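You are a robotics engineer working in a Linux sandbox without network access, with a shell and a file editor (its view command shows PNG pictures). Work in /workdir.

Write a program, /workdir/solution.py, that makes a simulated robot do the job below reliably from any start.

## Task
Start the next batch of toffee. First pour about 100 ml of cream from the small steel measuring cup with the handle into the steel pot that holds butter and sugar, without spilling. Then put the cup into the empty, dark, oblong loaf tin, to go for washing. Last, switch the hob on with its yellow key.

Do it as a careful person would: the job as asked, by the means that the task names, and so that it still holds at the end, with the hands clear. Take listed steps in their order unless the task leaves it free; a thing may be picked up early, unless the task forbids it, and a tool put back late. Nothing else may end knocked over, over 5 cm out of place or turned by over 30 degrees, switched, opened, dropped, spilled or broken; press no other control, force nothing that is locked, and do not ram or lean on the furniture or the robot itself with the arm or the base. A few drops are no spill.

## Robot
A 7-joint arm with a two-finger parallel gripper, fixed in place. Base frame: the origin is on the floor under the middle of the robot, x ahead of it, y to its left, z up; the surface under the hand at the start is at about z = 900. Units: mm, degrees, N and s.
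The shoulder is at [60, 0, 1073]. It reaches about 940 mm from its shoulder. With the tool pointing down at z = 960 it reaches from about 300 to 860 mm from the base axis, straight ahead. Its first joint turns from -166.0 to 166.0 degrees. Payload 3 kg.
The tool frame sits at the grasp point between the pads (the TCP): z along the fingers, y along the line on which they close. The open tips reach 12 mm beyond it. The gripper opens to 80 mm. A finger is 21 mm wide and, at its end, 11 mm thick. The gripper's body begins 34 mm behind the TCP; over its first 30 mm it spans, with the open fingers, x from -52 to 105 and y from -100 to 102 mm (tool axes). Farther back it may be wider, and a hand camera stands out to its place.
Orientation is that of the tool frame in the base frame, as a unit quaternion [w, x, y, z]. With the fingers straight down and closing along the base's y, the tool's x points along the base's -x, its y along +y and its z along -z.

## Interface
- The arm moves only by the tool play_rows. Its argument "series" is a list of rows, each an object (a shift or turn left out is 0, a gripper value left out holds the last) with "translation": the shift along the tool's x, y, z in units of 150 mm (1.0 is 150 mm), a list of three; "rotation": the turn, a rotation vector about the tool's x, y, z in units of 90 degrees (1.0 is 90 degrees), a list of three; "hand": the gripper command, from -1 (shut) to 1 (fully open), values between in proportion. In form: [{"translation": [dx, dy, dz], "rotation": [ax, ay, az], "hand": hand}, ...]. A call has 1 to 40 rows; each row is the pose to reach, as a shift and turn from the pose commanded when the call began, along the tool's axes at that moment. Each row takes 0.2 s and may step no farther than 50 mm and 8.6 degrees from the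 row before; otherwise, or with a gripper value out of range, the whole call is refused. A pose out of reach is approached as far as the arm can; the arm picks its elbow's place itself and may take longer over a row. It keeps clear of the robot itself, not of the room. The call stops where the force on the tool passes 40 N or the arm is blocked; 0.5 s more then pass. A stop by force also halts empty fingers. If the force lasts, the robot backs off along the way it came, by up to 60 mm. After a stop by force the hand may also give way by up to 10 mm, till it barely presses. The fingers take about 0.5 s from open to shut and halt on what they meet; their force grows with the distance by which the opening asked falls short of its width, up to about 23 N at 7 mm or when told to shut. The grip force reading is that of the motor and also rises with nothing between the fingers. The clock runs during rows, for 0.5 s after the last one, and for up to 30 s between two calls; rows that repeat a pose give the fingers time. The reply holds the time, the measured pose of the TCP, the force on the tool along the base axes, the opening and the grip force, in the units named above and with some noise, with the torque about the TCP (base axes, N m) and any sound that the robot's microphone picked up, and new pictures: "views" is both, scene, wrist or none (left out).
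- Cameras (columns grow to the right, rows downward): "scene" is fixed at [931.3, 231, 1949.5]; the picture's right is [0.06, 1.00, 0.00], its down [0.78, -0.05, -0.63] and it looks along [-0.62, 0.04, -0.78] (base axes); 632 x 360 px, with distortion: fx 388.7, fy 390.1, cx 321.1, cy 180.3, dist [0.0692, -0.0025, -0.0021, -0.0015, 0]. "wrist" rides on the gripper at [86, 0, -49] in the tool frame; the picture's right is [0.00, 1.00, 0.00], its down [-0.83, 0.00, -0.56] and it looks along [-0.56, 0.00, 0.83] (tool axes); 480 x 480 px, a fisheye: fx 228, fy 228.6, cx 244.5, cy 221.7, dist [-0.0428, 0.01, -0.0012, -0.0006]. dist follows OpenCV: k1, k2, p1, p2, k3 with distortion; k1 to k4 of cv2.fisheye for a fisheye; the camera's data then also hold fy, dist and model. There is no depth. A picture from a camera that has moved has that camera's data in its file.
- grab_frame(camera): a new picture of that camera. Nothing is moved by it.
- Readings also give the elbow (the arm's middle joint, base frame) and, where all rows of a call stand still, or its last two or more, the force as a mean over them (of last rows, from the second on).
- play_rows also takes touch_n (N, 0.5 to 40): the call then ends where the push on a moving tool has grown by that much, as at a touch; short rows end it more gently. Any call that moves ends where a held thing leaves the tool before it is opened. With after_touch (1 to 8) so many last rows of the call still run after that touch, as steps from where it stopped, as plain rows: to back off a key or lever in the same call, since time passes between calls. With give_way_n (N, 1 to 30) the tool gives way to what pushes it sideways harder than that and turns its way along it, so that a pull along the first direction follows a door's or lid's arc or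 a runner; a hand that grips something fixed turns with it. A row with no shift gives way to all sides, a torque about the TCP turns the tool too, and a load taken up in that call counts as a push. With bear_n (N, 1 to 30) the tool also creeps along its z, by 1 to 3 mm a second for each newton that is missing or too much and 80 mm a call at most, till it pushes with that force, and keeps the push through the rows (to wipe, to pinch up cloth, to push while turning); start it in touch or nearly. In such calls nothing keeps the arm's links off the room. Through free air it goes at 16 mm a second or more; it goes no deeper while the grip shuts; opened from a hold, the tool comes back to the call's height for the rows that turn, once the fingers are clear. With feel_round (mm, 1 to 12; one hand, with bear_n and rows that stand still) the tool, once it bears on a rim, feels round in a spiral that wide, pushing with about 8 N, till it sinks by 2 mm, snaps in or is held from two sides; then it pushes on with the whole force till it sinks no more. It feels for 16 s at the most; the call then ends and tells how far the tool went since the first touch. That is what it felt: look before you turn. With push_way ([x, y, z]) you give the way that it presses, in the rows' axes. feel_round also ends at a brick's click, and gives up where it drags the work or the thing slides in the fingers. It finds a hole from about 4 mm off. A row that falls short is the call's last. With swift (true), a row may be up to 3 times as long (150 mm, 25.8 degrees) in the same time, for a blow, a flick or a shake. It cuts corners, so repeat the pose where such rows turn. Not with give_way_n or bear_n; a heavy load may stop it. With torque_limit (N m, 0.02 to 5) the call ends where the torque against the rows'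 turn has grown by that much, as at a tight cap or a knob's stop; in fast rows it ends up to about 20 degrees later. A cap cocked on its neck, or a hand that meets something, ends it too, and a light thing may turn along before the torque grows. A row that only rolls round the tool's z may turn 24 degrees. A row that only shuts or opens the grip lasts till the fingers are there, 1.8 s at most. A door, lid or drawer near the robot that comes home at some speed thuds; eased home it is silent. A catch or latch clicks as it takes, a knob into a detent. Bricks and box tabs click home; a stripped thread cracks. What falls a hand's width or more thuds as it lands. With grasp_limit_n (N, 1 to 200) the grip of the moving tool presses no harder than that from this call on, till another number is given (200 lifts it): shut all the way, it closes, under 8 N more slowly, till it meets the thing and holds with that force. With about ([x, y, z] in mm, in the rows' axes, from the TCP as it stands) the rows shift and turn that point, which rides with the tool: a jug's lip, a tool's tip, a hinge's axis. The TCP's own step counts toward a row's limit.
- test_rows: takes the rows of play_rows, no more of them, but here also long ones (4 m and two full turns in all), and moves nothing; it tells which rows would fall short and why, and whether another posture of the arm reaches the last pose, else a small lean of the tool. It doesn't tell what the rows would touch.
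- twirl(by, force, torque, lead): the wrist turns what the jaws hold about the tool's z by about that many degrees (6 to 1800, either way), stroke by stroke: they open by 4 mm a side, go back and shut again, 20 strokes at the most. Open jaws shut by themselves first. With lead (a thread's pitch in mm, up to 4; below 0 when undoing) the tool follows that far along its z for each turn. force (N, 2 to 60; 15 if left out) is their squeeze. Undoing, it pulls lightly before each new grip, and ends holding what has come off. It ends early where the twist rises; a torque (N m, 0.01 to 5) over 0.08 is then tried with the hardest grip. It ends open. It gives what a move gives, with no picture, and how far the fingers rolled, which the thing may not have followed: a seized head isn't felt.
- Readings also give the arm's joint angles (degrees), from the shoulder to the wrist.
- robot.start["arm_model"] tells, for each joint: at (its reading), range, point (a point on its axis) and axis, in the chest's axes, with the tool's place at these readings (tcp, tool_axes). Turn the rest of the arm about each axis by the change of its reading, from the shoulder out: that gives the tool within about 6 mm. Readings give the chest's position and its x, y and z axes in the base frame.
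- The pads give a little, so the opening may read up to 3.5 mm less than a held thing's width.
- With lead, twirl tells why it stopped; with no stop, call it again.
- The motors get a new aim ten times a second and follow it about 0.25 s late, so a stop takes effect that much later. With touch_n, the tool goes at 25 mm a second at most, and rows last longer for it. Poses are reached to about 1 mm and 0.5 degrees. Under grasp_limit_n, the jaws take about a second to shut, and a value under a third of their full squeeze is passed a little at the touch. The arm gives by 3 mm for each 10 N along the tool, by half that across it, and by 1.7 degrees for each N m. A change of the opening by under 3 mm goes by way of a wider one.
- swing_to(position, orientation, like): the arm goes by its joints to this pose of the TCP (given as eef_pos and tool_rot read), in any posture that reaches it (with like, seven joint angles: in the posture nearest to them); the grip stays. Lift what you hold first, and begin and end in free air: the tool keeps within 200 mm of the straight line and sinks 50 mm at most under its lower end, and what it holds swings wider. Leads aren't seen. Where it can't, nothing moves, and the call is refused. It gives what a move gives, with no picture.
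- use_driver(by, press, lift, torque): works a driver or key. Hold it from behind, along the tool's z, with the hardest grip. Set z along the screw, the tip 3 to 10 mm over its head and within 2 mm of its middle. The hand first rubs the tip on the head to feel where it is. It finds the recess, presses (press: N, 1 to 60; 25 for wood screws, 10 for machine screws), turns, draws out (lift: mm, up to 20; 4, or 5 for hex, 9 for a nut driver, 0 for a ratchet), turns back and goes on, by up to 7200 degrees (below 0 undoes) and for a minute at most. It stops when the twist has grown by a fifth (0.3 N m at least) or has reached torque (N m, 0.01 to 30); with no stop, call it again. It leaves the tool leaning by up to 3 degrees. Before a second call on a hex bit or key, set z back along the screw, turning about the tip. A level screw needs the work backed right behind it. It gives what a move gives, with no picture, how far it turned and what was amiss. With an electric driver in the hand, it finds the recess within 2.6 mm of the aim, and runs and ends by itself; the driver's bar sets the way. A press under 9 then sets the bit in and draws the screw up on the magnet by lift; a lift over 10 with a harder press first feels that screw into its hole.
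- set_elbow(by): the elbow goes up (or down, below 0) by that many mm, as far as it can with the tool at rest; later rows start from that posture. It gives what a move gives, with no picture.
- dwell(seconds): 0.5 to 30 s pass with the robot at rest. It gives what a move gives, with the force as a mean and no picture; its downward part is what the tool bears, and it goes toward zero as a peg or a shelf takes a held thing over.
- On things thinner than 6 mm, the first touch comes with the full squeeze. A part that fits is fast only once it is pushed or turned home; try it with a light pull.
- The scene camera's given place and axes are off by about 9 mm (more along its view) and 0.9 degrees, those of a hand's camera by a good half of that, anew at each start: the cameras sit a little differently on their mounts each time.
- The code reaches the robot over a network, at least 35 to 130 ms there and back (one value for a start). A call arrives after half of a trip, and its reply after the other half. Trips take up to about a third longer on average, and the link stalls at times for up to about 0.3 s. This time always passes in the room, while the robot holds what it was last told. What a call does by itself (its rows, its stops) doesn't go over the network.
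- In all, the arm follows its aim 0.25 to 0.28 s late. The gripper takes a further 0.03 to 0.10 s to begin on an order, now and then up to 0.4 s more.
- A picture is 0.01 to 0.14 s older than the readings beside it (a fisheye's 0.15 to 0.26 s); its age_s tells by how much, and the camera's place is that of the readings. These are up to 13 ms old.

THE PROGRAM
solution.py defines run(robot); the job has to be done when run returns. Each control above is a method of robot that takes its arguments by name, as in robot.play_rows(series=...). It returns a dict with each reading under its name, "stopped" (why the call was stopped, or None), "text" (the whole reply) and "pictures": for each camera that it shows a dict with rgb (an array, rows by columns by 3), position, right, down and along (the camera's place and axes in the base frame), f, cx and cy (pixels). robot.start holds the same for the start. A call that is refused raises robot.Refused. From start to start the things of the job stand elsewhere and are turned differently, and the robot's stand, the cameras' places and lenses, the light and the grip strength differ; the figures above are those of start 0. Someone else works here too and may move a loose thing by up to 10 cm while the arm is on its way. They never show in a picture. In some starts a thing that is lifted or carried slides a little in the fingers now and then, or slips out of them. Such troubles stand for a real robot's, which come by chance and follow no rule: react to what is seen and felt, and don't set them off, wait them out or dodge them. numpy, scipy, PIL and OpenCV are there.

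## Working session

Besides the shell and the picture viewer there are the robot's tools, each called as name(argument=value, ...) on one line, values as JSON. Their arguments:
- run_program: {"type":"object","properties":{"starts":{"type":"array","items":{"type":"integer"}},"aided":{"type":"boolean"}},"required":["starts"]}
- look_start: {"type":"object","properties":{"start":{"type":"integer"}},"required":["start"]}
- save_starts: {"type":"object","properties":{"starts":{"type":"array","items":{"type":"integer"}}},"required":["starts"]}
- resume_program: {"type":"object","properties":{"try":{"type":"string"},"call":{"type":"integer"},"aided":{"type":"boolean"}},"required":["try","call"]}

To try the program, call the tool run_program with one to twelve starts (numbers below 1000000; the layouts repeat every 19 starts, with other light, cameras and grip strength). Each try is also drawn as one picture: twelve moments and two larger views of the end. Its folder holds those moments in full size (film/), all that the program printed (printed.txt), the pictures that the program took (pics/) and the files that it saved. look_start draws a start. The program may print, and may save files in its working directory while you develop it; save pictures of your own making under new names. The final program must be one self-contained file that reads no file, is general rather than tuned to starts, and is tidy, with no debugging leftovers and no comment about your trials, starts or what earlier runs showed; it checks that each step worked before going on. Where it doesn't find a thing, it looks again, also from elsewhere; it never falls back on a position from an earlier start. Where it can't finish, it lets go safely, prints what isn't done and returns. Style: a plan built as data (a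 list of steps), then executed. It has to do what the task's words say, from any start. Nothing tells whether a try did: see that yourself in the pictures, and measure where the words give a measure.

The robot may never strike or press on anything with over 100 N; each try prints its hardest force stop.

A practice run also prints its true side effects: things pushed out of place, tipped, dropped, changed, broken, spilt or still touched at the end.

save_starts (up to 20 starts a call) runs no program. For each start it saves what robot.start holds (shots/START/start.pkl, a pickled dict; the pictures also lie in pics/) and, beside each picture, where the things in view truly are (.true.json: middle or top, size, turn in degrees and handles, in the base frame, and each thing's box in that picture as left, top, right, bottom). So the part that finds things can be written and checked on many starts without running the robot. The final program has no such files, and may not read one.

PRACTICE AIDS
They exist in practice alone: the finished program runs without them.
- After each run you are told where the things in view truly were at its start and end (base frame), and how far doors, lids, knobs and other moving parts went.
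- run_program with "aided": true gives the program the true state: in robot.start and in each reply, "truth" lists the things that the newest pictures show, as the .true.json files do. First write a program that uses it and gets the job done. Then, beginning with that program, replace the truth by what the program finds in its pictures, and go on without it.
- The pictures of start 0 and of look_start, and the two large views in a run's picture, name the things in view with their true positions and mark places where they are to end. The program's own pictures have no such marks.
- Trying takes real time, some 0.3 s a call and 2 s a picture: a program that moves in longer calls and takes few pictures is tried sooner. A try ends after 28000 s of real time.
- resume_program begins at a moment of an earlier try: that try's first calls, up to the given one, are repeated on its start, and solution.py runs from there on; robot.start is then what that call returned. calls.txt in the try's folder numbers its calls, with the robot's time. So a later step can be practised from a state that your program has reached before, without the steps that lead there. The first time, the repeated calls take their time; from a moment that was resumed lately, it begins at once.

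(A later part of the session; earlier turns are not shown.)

```bash
cd /workdir && ls -la . src dev runs | head -100 && cat src/p0_head.py && cat src/p1_motion.py
```

```text
.:
total 68
drwxr-xr-x  8 agent agent  4096 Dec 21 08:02 .
drwxr-xr-x 22 root  root   4096 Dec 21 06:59 ..
drwxr-xr-x  2 agent agent  4096 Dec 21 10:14 dev
drwxr-xr-x  2 agent agent  4096 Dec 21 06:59 pics
drwxr-xr-x 26 agent agent  4096 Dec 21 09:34 runs
drwxr-xr-x 21 agent agent  4096 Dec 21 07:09 shots
-rw-r--r--  1 agent agent 36650 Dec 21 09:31 solution.py
drwxr-xr-x  2 agent agent  4096 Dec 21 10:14 src
drwxr-xr-x  3 agent agent  4096 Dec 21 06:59 start0

dev:
total 96
drwxr-xr-x 2 agent agent 4096 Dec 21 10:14 .
drwxr-xr-x 8 agent agent 4096 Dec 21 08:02 ..
-rw-r--r-- 1 agent agent 7815 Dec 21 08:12 aid1.py
-rw-r--r-- 1 agent agent 2454 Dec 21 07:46 base.py
-rw-r--r-- 1 agent agent  176 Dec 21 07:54 cal0.npy
-rw-r--r-- 1 agent agent 2381 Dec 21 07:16 cam.py
-rw-r--r-- 1 agent agent  471 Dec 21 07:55 data.py
-rw-r--r-- 1 agent agent 1498 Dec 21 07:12 e1.py
-rw-r--r-- 1 agent agent 1967 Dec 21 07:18 e2.py
-rw-r--r-- 1 agent agent 1535 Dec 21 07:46 e3.py
-rw-r--r-- 1 agent agent 2419 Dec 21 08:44 e4.py
-rw-r--r-- 1 agent agent  879 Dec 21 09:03 e5.py
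-rw-r--r-- 1 agent agent 3359 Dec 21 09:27 fake.py
-rwxr-xr-x 1 agent agent  268 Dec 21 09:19 fakeall.sh
-rwxr-xr-x 1 agent agent  115 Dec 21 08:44 mk.sh
-rw-r--r-- 1 agent agent  768 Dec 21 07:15 mont.py
-rw-r--r-- 1 agent agent  533 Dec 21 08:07 showlog.py
-rw-r--r-- 1 agent agent 1558 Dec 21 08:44 spy.py
-rw-r--r-- 1 agent agent 1424 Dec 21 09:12 spy0.py
-rw-r--r-- 1 agent agent 1680 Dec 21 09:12 stub.py
-rw-r--r-- 1 agent agent  408 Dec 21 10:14 t1.py
-rw-r--r-- 1 agent agent  901 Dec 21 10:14 vt.py

runs:
total 104
drwxr-xr-x 26 agent agent 4096 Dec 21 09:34 .
drwxr-xr-x  8 agent agent 4096 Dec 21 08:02 ..
drwxr-xr-x  4 agent agent 4096 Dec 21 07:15 002_start0
drwxr-xr-x  4 agent agent 4096 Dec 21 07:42 003_start0
drwxr-xr-x  4 agent agent 4096 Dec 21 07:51 004_start0
drwxr-xr-x  4 agent agent 4096 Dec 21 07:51 004_start1
drwxr-xr-x  4 agent agent 4096 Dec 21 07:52 004_start3
drwxr-xr-x  4 agent agent 4096 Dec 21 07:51 004_start4
drwxr-xr-x  4 agent agent 4096 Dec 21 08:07 005_start1
drwxr-xr-x  4 agent agent 4096 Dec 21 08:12 006_start1
drwxr-xr-x  4 agent agent 4096 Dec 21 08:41 007_start1
drwxr-xr-x  4 agent agent 4096 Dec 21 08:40 007_start3
drwxr-xr-x  4 agent agent 4096 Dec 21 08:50 008_start0
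drwxr-xr-x  4 agent agent 4096 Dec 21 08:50 008_start1
drwxr-xr-x  4 agent agent 4096 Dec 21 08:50 008_start3
drwxr-xr-x  4 agent agent 4096 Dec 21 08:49 008_start4
drwxr-xr-x  4 agent agent 4096 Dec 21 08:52 009_start0
drwxr-xr-x  4 agent agent 4096 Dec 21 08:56 009_start1
drwxr-xr-x  4 agent agent 4096 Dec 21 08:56 009_start3
drwxr-xr-x  4 agent agent 4096 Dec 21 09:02 010_start1
drwxr-xr-x  4 agent agent 4096 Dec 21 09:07 011_start1
drwxr-xr-x  4 agent agent 4096 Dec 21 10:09 012_start0
drwxr-xr-x  4 agent agent 4096 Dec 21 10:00 012_start11
drwxr-xr-x  4 agent agent 4096 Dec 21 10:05 012_start16
drwxr-xr-x  4 agent agent 4096 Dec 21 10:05 012_start4
drwxr-xr-x  4 agent agent 4096 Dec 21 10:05 012_start6

src:
total 60
drwxr-xr-x 2 agent agent  4096 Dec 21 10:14 .
drwxr-xr-x 8 agent agent  4096 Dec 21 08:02 ..
-rw-r--r-- 1 agent agent  1449 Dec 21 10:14 p0_head.py
-rw-r--r-- 1 agent agent 17108 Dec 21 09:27 p1_motion.py
-rw-r--r-- 1 agent agent 11955 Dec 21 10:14 p3_vision.py
-rw-r--r-- 1 agent agent 15100 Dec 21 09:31 p4_job.py
"""Pours about 100 ml of cream into the pot, puts the cup into the loaf tin and switches the hob on.

Units are mm, degrees, N and s. Poses are 4 x 4 matrices in the base frame.
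"""
import contextlib
import itertools

import cv2
import numpy as np
from scipy.optimize import least_squares
from scipy.spatial.transform import Rotation, Slerp

X, Y, Z = np.eye(3)

# Shapes of the things.
BENCH_Z = 900.0
CUP_RADIUS, CUP_HEIGHT, HANDLE_END = 39.3, 52.0, 126.0
TIN_OUTER, TIN_INNER, TIN_TAPER, TIN_HEIGHT = (125.0, 65.0), (118.0, 57.5), 9.5, 70.0
TIN_FLOOR_Z, HOB_Z = 904.0, 964.5
KEY = (0.0, -104.6, 0.5)                # in the hob's frame, whose origin is the middle of the row of keys
POT_RADIUS, POT_Z = 122.0, 1116.0
POT_PLACE = (181.0, 0.0, POT_Z - HOB_Z)  # the middle of the cooking zone, at the height of the rim

# Motion.
ROW_TIME, MAX_ROWS, RAMP_ROWS = 0.2, 40, 3
FREE, LADEN, FINE, CREEP = (200.0, 40.0), (110.0, 28.0), (40.0, 10.0), (15.0, 5.0)      # mm/s and degrees/s
LEAST_CLEARANCE, GOOD_CLEARANCE = 2.5, 40.0
STRAIGHT_ELBOW = 38.0

# Grasping and pouring.
OPEN, GRASP_DEPTH, RUN_IN, HOVER = 80.0, 16.0, 30.0, 75.0
PORTION, CREAM_WEIGHT = 100.0, 0.0098                                   # ml, and N for each ml
TILTS, HOLDS = (28, 36, 43, 52, 62, 71, 90), (126, 97, 77, 47, 24, 13, 0)   # ml that the cup keeps at a tilt

# Seeing.
EDGE_FLOOR = 2.5        # a change of brightness from one pixel to the next that is more than grain
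# ---------------------------------------------------------------- poses (4 x 4 matrices)

def shift(x=0.0, y=0.0, z=0.0):
    T = np.eye(4)
    T[:3, 3] = x, y, z
    return T


def turn(axis, degrees):
    T = np.eye(4)
    T[:3, :3] = Rotation.from_rotvec(np.asarray(axis, float) * np.radians(degrees)).as_matrix()
    return T


def flat(x, y, z, yaw):
    """A level frame at a point, turned about the vertical."""
    return shift(x, y, z) @ turn(Z, yaw)


def leaned(T, axis, degrees):
    """A pose turned on the spot about an axis of the base frame."""
    return shift(*T[:3, 3]) @ turn(axis, degrees) @ shift(*-T[:3, 3]) @ T


def apply(T, points):
    return np.asarray(points, float) @ T[:3, :3].T + T[:3, 3]


def heading(vector):
    return np.degrees(np.arctan2(vector[1], vector[0]))


def wrap(degrees, period=360.0):
    return (degrees + period / 2) % period - period / 2


def gap(A, B):
    """Distance and angle between two poses."""
    cosine = (np.trace(A[:3, :3].T @ B[:3, :3]) - 1) / 2
    return np.linalg.norm(A[:3, 3] - B[:3, 3]), np.degrees(np.arccos(np.clip(cosine, -1, 1)))


def tilt_of(T):
    return np.degrees(np.arccos(np.clip(T[2, 2], -1, 1)))


def leg_times(poses, speed):
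    return np.array([max(np.divide(gap(a, b), speed).max(), 1e-6) for a, b in zip(poses, poses[1:])])


def along(poses, shares, speed=(4.0, 1.0)):
    """Poses at the given shares (0 to 1) of the time it takes to run through a chain of poses."""
    knots = np.r_[0, np.cumsum(leg_times(poses, speed))]
    times = np.clip(shares, 0, 1) * knots[-1]
    poses = np.asarray(poses)
    result = np.tile(np.eye(4), (len(times), 1, 1))
    result[:, :3, :3] = Slerp(knots, Rotation.from_matrix(poses[:, :3, :3]))(times).as_matrix()
    for k in range(3):
        result[:, k, 3] = np.interp(times, knots, poses[:, k, 3])
    return result


DOWN = turn(Y, 180)     # fingers down, hand camera towards -x


def levelled(held):
    """The tool's orientation, close to DOWN, in which a cup held like this is level."""
    cup_up = DOWN[:3, :3] @ held[:3, 2]
    T = np.eye(4)
    T[:3, :3] = Rotation.align_vectors([Z], [cup_up])[0].as_matrix()
    return T @ DOWN


# ---------------------------------------------------------------- the robot's body and the room

def hand_spheres(opening):
    """Fingers, gripper body, cameras and flange as spheres (x, y, z, radius) in the tool frame."""
    spheres = [(x, y, -46, 12) for x in (-20, 0, 20) for y in range(-90, 91, 15)]
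    spheres += [(0, y, z, 32) for y in range(-72, 73, 24) for z in (-70, -95)]
    spheres += [(-38, y, z, 15) for y in (-10, 10) for z in (-52, -78)]
    spheres += [(88, 0, -55, 21), (60, 0, -78, 13), (40, 0, -95, 13)]
    spheres += [(0, 0, -130, 47), (-14, -62, -128, 27), (14, -62, -128, 27), (0, 0, -197, 50), (0, 0, -242, 50)]
    for side in (-1, 1):
        for x in (-5, 5):
            spheres += [(x, side * (opening / 2 + out), z, r) for out, z, r in ((5, 6, 6), (9, -8, 7), (19, -24, 8))]
    return np.array(spheres, float)


def cup_spheres():
    """The cup's outline as points (x, y, z, radius) in its own frame: rim's middle, x along the handle."""
    angles = np.radians(np.arange(0, 360, 22.5))
    rings = [(CUP_RADIUS * np.cos(a), CUP_RADIUS * np.sin(a), z, 0) for a in angles for z in (0, -CUP_HEIGHT)]
    return np.array(rings + [(x, 0, -2, 9) for x in (70, 95, HANDLE_END - 9)])


def carried(T, spheres):
    return np.c_[apply(T, spheres[:, :3]), spheres[:, 3]]


class Kinematics:
    """The arm's joints, for many postures at once."""

    def __init__(self, start):
        model = start["arm_model"]
        chest = np.eye(4)
        chest[:3, :3], chest[:3, 3] = np.transpose(start["chest axes"]), start["chest position"]
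        self.at = np.array(model["at"])
        self.low, self.high = np.transpose(model["range"])
        self.points = apply(chest, model["point"])
        self.axes = np.array(model["axis"]) @ chest[:3, :3].T
        self.axes /= np.linalg.norm(self.axes, axis=1, keepdims=True)
        self.cross = np.array([np.cross(np.eye(3), axis) for axis in self.axes])
        self.tool = shift(*model["tcp"])
        self.tool[:3, :3] = Rotation.from_matrix(np.transpose(model["tool_axes"])).as_matrix()
        self.tool = chest @ self.tool
        self.shoulder = self.points[0]

    def forward(self, q):
        """Tool poses, and a point on each joint's axis with that axis."""
        T = np.tile(np.eye(4), (len(q), 1, 1))
        points, axes = np.empty((2, len(q), 7, 3))
        for j, angle in enumerate(np.radians(q - self.at).T[:, :, None, None]):
            points[:, j] = T[:, :3, :3] @ self.points[j] + T[:, :3, 3]
            axes[:, j] = T[:, :3, :3] @ self.axes[j]
            R = np.eye(3) + np.sin(angle) * self.cross[j] + (1 - np.cos(angle)) * (self.cross[j] @ self.cross[j])
            T[:, :3, 3] = points[:, j]
            T[:, :3, :3] = T[:, :3, :3] @ R
            T[:, :3, 3] -= T[:, :3, :3] @ self.points[j]
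        return T @ self.tool, points, axes

    def solve(self, q, targets, rounds=4):
        """The postures that reach the targets with the least joint motion, and how far they miss."""
        low = np.maximum(self.low, [-999, -999, -999, STRAIGHT_ELBOW, -999, -999, -999])
        for step in range(rounds + 1):
            T, points, axes = self.forward(q)
            twist = Rotation.from_matrix(targets[:, :3, :3] @ T[:, :3, :3].transpose(0, 2, 1)).as_rotvec()
            error = np.c_[targets[:, :3, 3] - T[:, :3, 3], 200 * twist]
            if step == rounds:
                return q, np.linalg.norm(error, axis=1)
            J = np.concatenate([np.cross(axes, T[:, None, :3, 3] - points), 200 * axes], 2)
            for _ in range(2):
                change = (J @ np.linalg.solve(J.transpose(0, 2, 1) @ J + 30 * np.eye(6), error[..., None]))[..., 0]
                J = J * ~(((q <= low) & (change < 0)) | ((q >= self.high) & (change > 0)))[..., None]
            change = np.degrees(change)
            q = np.clip(q + change / np.maximum(1, abs(change).max(1, keepdims=True) / 15), low, self.high)

    def follow(self, q, paths):
        """Postures and misses along paths (path, step, 4, 4) that all begin at the posture q."""
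        postures, misses = [], []
        q = np.tile(q, (len(paths), 1))
        for targets in paths.transpose(1, 0, 2, 3):
            q, miss = self.solve(q, targets)
            postures.append(q)
            misses.append(miss)
        return np.stack(postures, 1), np.stack(misses, 1)

    def spheres(self, q, hand):
        """Middles and radii of the spheres that cover the arm and what is given for the hand."""
        T, points, axes = self.forward(q)
        forearm = np.array([(260, 0, 58), (215, 0, 58), (170, 45, 50), (120, 80, 38), (70, 90, 38), (0, 72, 55),
                            (0, -8, 52)], float)
        middles = [points[:, None, 5] - forearm[:, :1] * axes[:, None, 4] + forearm[:, 1:2] * axes[:, None, 5],
                   points[:, None, 3] + np.array([[-55], [55]]) * axes[:, None, 3],
                   hand[:, :3] @ T[:, :3, :3].transpose(0, 2, 1) + T[:, None, :3, 3]]
        return np.concatenate(middles, 1), np.r_[forearm[:, 2], 62, 62, hand[:, 3]]

    def in_reach(self, T):
        """Whether the wrist can lie within the stretched arm's length for a tool pose."""
        towards = self.shoulder - apply(T, (0, 0, -207))
        axial = towards @ T[:3, 2]
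        return np.hypot(np.linalg.norm(towards - axial * T[:3, 2]) - 88, axial) < 714


def corner_distance(a, b):
    """Signed distance to the region where both signed distances, at right angles, are negative."""
    return np.hypot(np.maximum(a, 0), np.maximum(b, 0)) + np.minimum(np.maximum(a, b), 0)


def block(frame, xs, ys, zs, rounding=0.0):
    """Distance function of an upright block in a level frame; rounding takes off its upright edges."""
    back = np.linalg.inv(frame)
    middle, half = np.mean([xs, ys, zs], 1), np.ptp([xs, ys, zs], axis=1) / 2

    def distance(points):
        p = abs(apply(back, points) - middle) - half
        return corner_distance(corner_distance(p[..., 0] + rounding, p[..., 1] + rounding) - rounding, p[..., 2])
    return distance


def column(frame, x, y, radius, zs):
    return block(frame, (x - radius, x + radius), (y - radius, y + radius), zs, radius)


def tin_walls(tin):
    """Distance function of the loaf tin's tapering walls."""
    back = np.linalg.inv(tin)

    def distance(points):
        p = apply(back, points)
        x, y, taper = abs(p[..., 0]), abs(p[..., 1]), np.clip(-p[..., 2] / TIN_HEIGHT, 0, 1) * TIN_TAPER
        outside = corner_distance(x - TIN_OUTER[0], y - TIN_OUTER[1])
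        inside = np.minimum(TIN_INNER[0] - x, TIN_INNER[1] - y) - taper
        return corner_distance(np.maximum(outside, inside), p[..., 2])
    return distance


def cup_body():
    """The bowl, a little slimmer than it is, and the handle, in the cup's frame."""
    return [column(np.eye(4), 0, 0, CUP_RADIUS - 5, (-CUP_HEIGHT, 0)),
            block(np.eye(4), (0, HANDLE_END), (-10, 10), (-4, 0))]


def pot_walls(pot):
    """The pot and its handles, which lie along x."""
    return [column(pot, 0, 0, POT_RADIUS + 1, (-200, 0)), block(pot, (-186, 186), (-48, 48), (-18, 2), 25)]


def furniture(hob):
    """What stands fixed round the hob, in the hob's frame: x to the back of the bench, y to its left."""
    level = hob @ shift(z=-hob[2, 3])
    return [block(level, (-135, 600), (-2000, 2000), (0, BENCH_Z)),             # bench
            block(level, (-38, 332), (-148, 148), (0, HOB_Z)),                  # hob
            column(level, 301, 388, 13, (0, 1700)),                             # post of the shelves
            block(level, (280, 700), (-2000, 408), (1280, 2000)),               # shelves
            block(level, (-25, 260), (-430, -210), (0, 980)),                   # scale
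            block(level, (125, 400), (825, 1400), (0, 1000))]                   # filled tins


def clearance(obstacles, middles, radii):
    return (np.min([distance(middles) for distance in obstacles], 0) - radii).min(-1)


# ---------------------------------------------------------------- moving

class Trouble(Exception):
    """A step did not work."""


class NoWay(Trouble):
    """The arm cannot get to any of the poses that would do."""


class Dropped(Trouble):
    """What the fingers held has left them."""


class Arm:
    """Runs chains of tool poses on the robot and finds ways that keep clear of obstacles."""

    def __init__(self, robot):
        self.robot = robot
        self.kinematics = Kinematics(robot.start)
        self.reading = robot.start
        self.aim = self.pose

    @property
    def pose(self):
        w, x, y, z = self.reading["tool_rot"]
        T = shift(*self.reading["eef_pos"])
        T[:3, :3] = Rotation.from_quat([x, y, z, w]).as_matrix()
        return T

    @property
    def joints(self):
        return np.array(self.reading["joint angles"])

    @property
    def opening(self):
        return self.reading["opening"]

    def play(self, poses, opening=None, **options):
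        """One call, a row for each pose. Returns why it was stopped, or None."""
        rows = []
        for step in np.linalg.inv(self.aim) @ np.asarray(poses):
            rows.append({"translation": (step[:3, 3] / 150).tolist(),
                         "rotation": (Rotation.from_matrix(step[:3, :3]).as_rotvec(degrees=True) / 90).tolist()})
            if opening is not None:
                rows[-1]["hand"] = opening / 40 - 1
        self.reading = self.robot.play_rows(series=rows, **options)
        stopped = self.reading["stopped"]
        distance, angle = gap(poses[-1], self.pose)
        if not stopped and (distance > 12 or angle > 4):
            stopped = "the arm fell short"
        self.aim = self.pose if stopped else poses[-1]
        if stopped and "left the tool" in stopped:
            raise Dropped("the cup slipped out of the fingers")
        return stopped

    def glide(self, poses, speed, **options):
        """Runs through poses with a soft start and stop. Returns why it was stopped, or None."""
        chain = [self.aim, *poses]
        count = int(np.ceil(leg_times(chain, speed).sum() / ROW_TIME)) + RAMP_ROWS
        calls = int(np.ceil(count / (MAX_ROWS - RAMP_ROWS - 1)))
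        count = int(np.ceil((count - RAMP_ROWS) / calls)) + RAMP_ROWS
        pace = np.minimum(np.minimum(np.arange(1, count + 1), np.arange(count, 0, -1)), RAMP_ROWS + 1)
        for call in range(calls):
            rows = along(chain, (call + np.cumsum(pace) / pace.sum()) / calls, speed)
            stopped = self.play([*rows, rows[-1]], **options)
            if stopped:
                return stopped
        return None

    def move(self, poses, speed, **options):
        stopped = self.glide(poses, speed, **options)
        if stopped:
            raise Trouble(stopped)

    def grip(self, opening):
        self.play([self.aim] * 4, opening)

    def rest(self, seconds):
        """Stands still and returns the mean weight that the tool bears."""
        self.reading = self.robot.dwell(seconds=seconds)
        return -self.reading["mean force"][2]

    def routes(self, goal):
        """Ways to a goal, each as legs: up, across (turning either way round, straight or bowed inwards), down."""
        start = self.aim
        (x0, y0, z0), (x1, y1, z1) = start[:3, 3], goal[:3, 3]
        x, y, z, w = Rotation.from_matrix(goal[:3, :3] @ start[:3, :3].T).as_quat()
        yaw = wrap(2 * np.degrees(np.arctan2(z, w)))
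        inwards = self.kinematics.shoulder[:2] - [(x0 + x1) / 2, (y0 + y1) / 2]
        top = max(z0, z1)
        heights = {(z0, z1), (top, top), (z0, z0) if z0 > z1 else (z0, top), (max(top, 1200), max(top, 1200))}
        for swing in [yaw] + [yaw - np.sign(yaw) * 360] * bool(abs(yaw) > 25):
            halfway = along([turn(Z, swing / 2) @ start, turn(Z, -swing / 2) @ goal], [0.5])[0]
            for h0, h1 in heights:
                for bow in (0, 0.25):
                    middle = halfway.copy()
                    middle[:3, 3] = *(np.array([x0 + x1, y0 + y1]) / 2 + bow * inwards), max(h0, h1)
                    if not bow:
                        middle[2, 3] = (h0 + h1) / 2
                    yield [[shift(z=h0 - z0) @ start], [middle, shift(z=h1 - z1) @ goal], [goal]]

    def rate(self, options, obstacles, hand, way_only):
        """Of options (cost, poses, label), the cheapest that the arm can get to and run through: cost, label, legs."""
        trials, paths = [], []
        for cost, poses, label in options:
            work = along([poses[0], *poses], np.linspace(0, 1, 12)[1:])
            for legs in self.routes(poses[0]):
                chain = [self.aim] + [pose for leg in legs for pose in leg]
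                trials.append((cost + leg_times(chain, (100, 30)).sum(), label, legs))
                paths.append(np.concatenate([along(chain, np.linspace(0, 1, 40)), work]))
        q, miss = self.kinematics.follow(self.joints, np.array(paths))
        slack = np.minimum(q - self.kinematics.low, self.kinematics.high - q).min(2)
        strain = (3 * np.clip(1 - slack / 12, 0, 1).mean(1) + 6 * np.clip(1 - slack[:, 39:] / 12, 0, 1).max(1)
                  + abs(q[:, 39:, 2]).max(1) / 20 + np.clip(abs(np.diff(q, axis=1)).max((1, 2)) - 15, 0, None) / 2)
        costs = np.array([trial[0] for trial in trials]) + strain
        best = (np.inf, None, None)
        for k in np.argsort(costs):
            if costs[k] < best[0] and miss[k].max() < 2.5:
                middles, radii = self.kinematics.spheres(q[k], hand)
                free = clearance(obstacles, middles, radii)
                free[:40] = np.minimum(free[:40], clearance([way_only], middles[:40], radii))
                tight = np.clip(1 - free / GOOD_CLEARANCE, 0, None) ** 2
                cost = costs[k] + 3 * tight[1:39].sum() + 25 * tight[40:].max() + 3 * max(0, 6 - free[1:].min()) ** 2
                if free[1:].min() > min(LEAST_CLEARANCE, free[0] - 1) and cost < best[0]:
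                    best = (cost, *trials[k][1:], (q[k], free))
        return best

    def travel(self, options, obstacles, hand, speed, way_only):
        """Goes to the first pose of the best of options (cost, poses, label) and returns its label.

        The obstacle way_only counts on the way to that pose alone.
        """
        options = sorted((option for option in options if all(map(self.kinematics.in_reach, option[1]))),
                         key=lambda option: option[0])
        best = (np.inf, None, None)
        for first in range(0, len(options), 8):
            if options[first][0] + 15 < best[0]:
                rated = self.rate(options[first:first + 8], obstacles, hand, way_only)
                best = min(best, rated, key=lambda choice: choice[0])
        if best[2] is None:
            raise NoWay("the arm finds no clear way")
        self.forecast = best[3]
        for leg in best[2]:
            if max(gap(self.aim, leg[-1])) > 0.2:
                self.move(leg, speed)
        return best[1]
```

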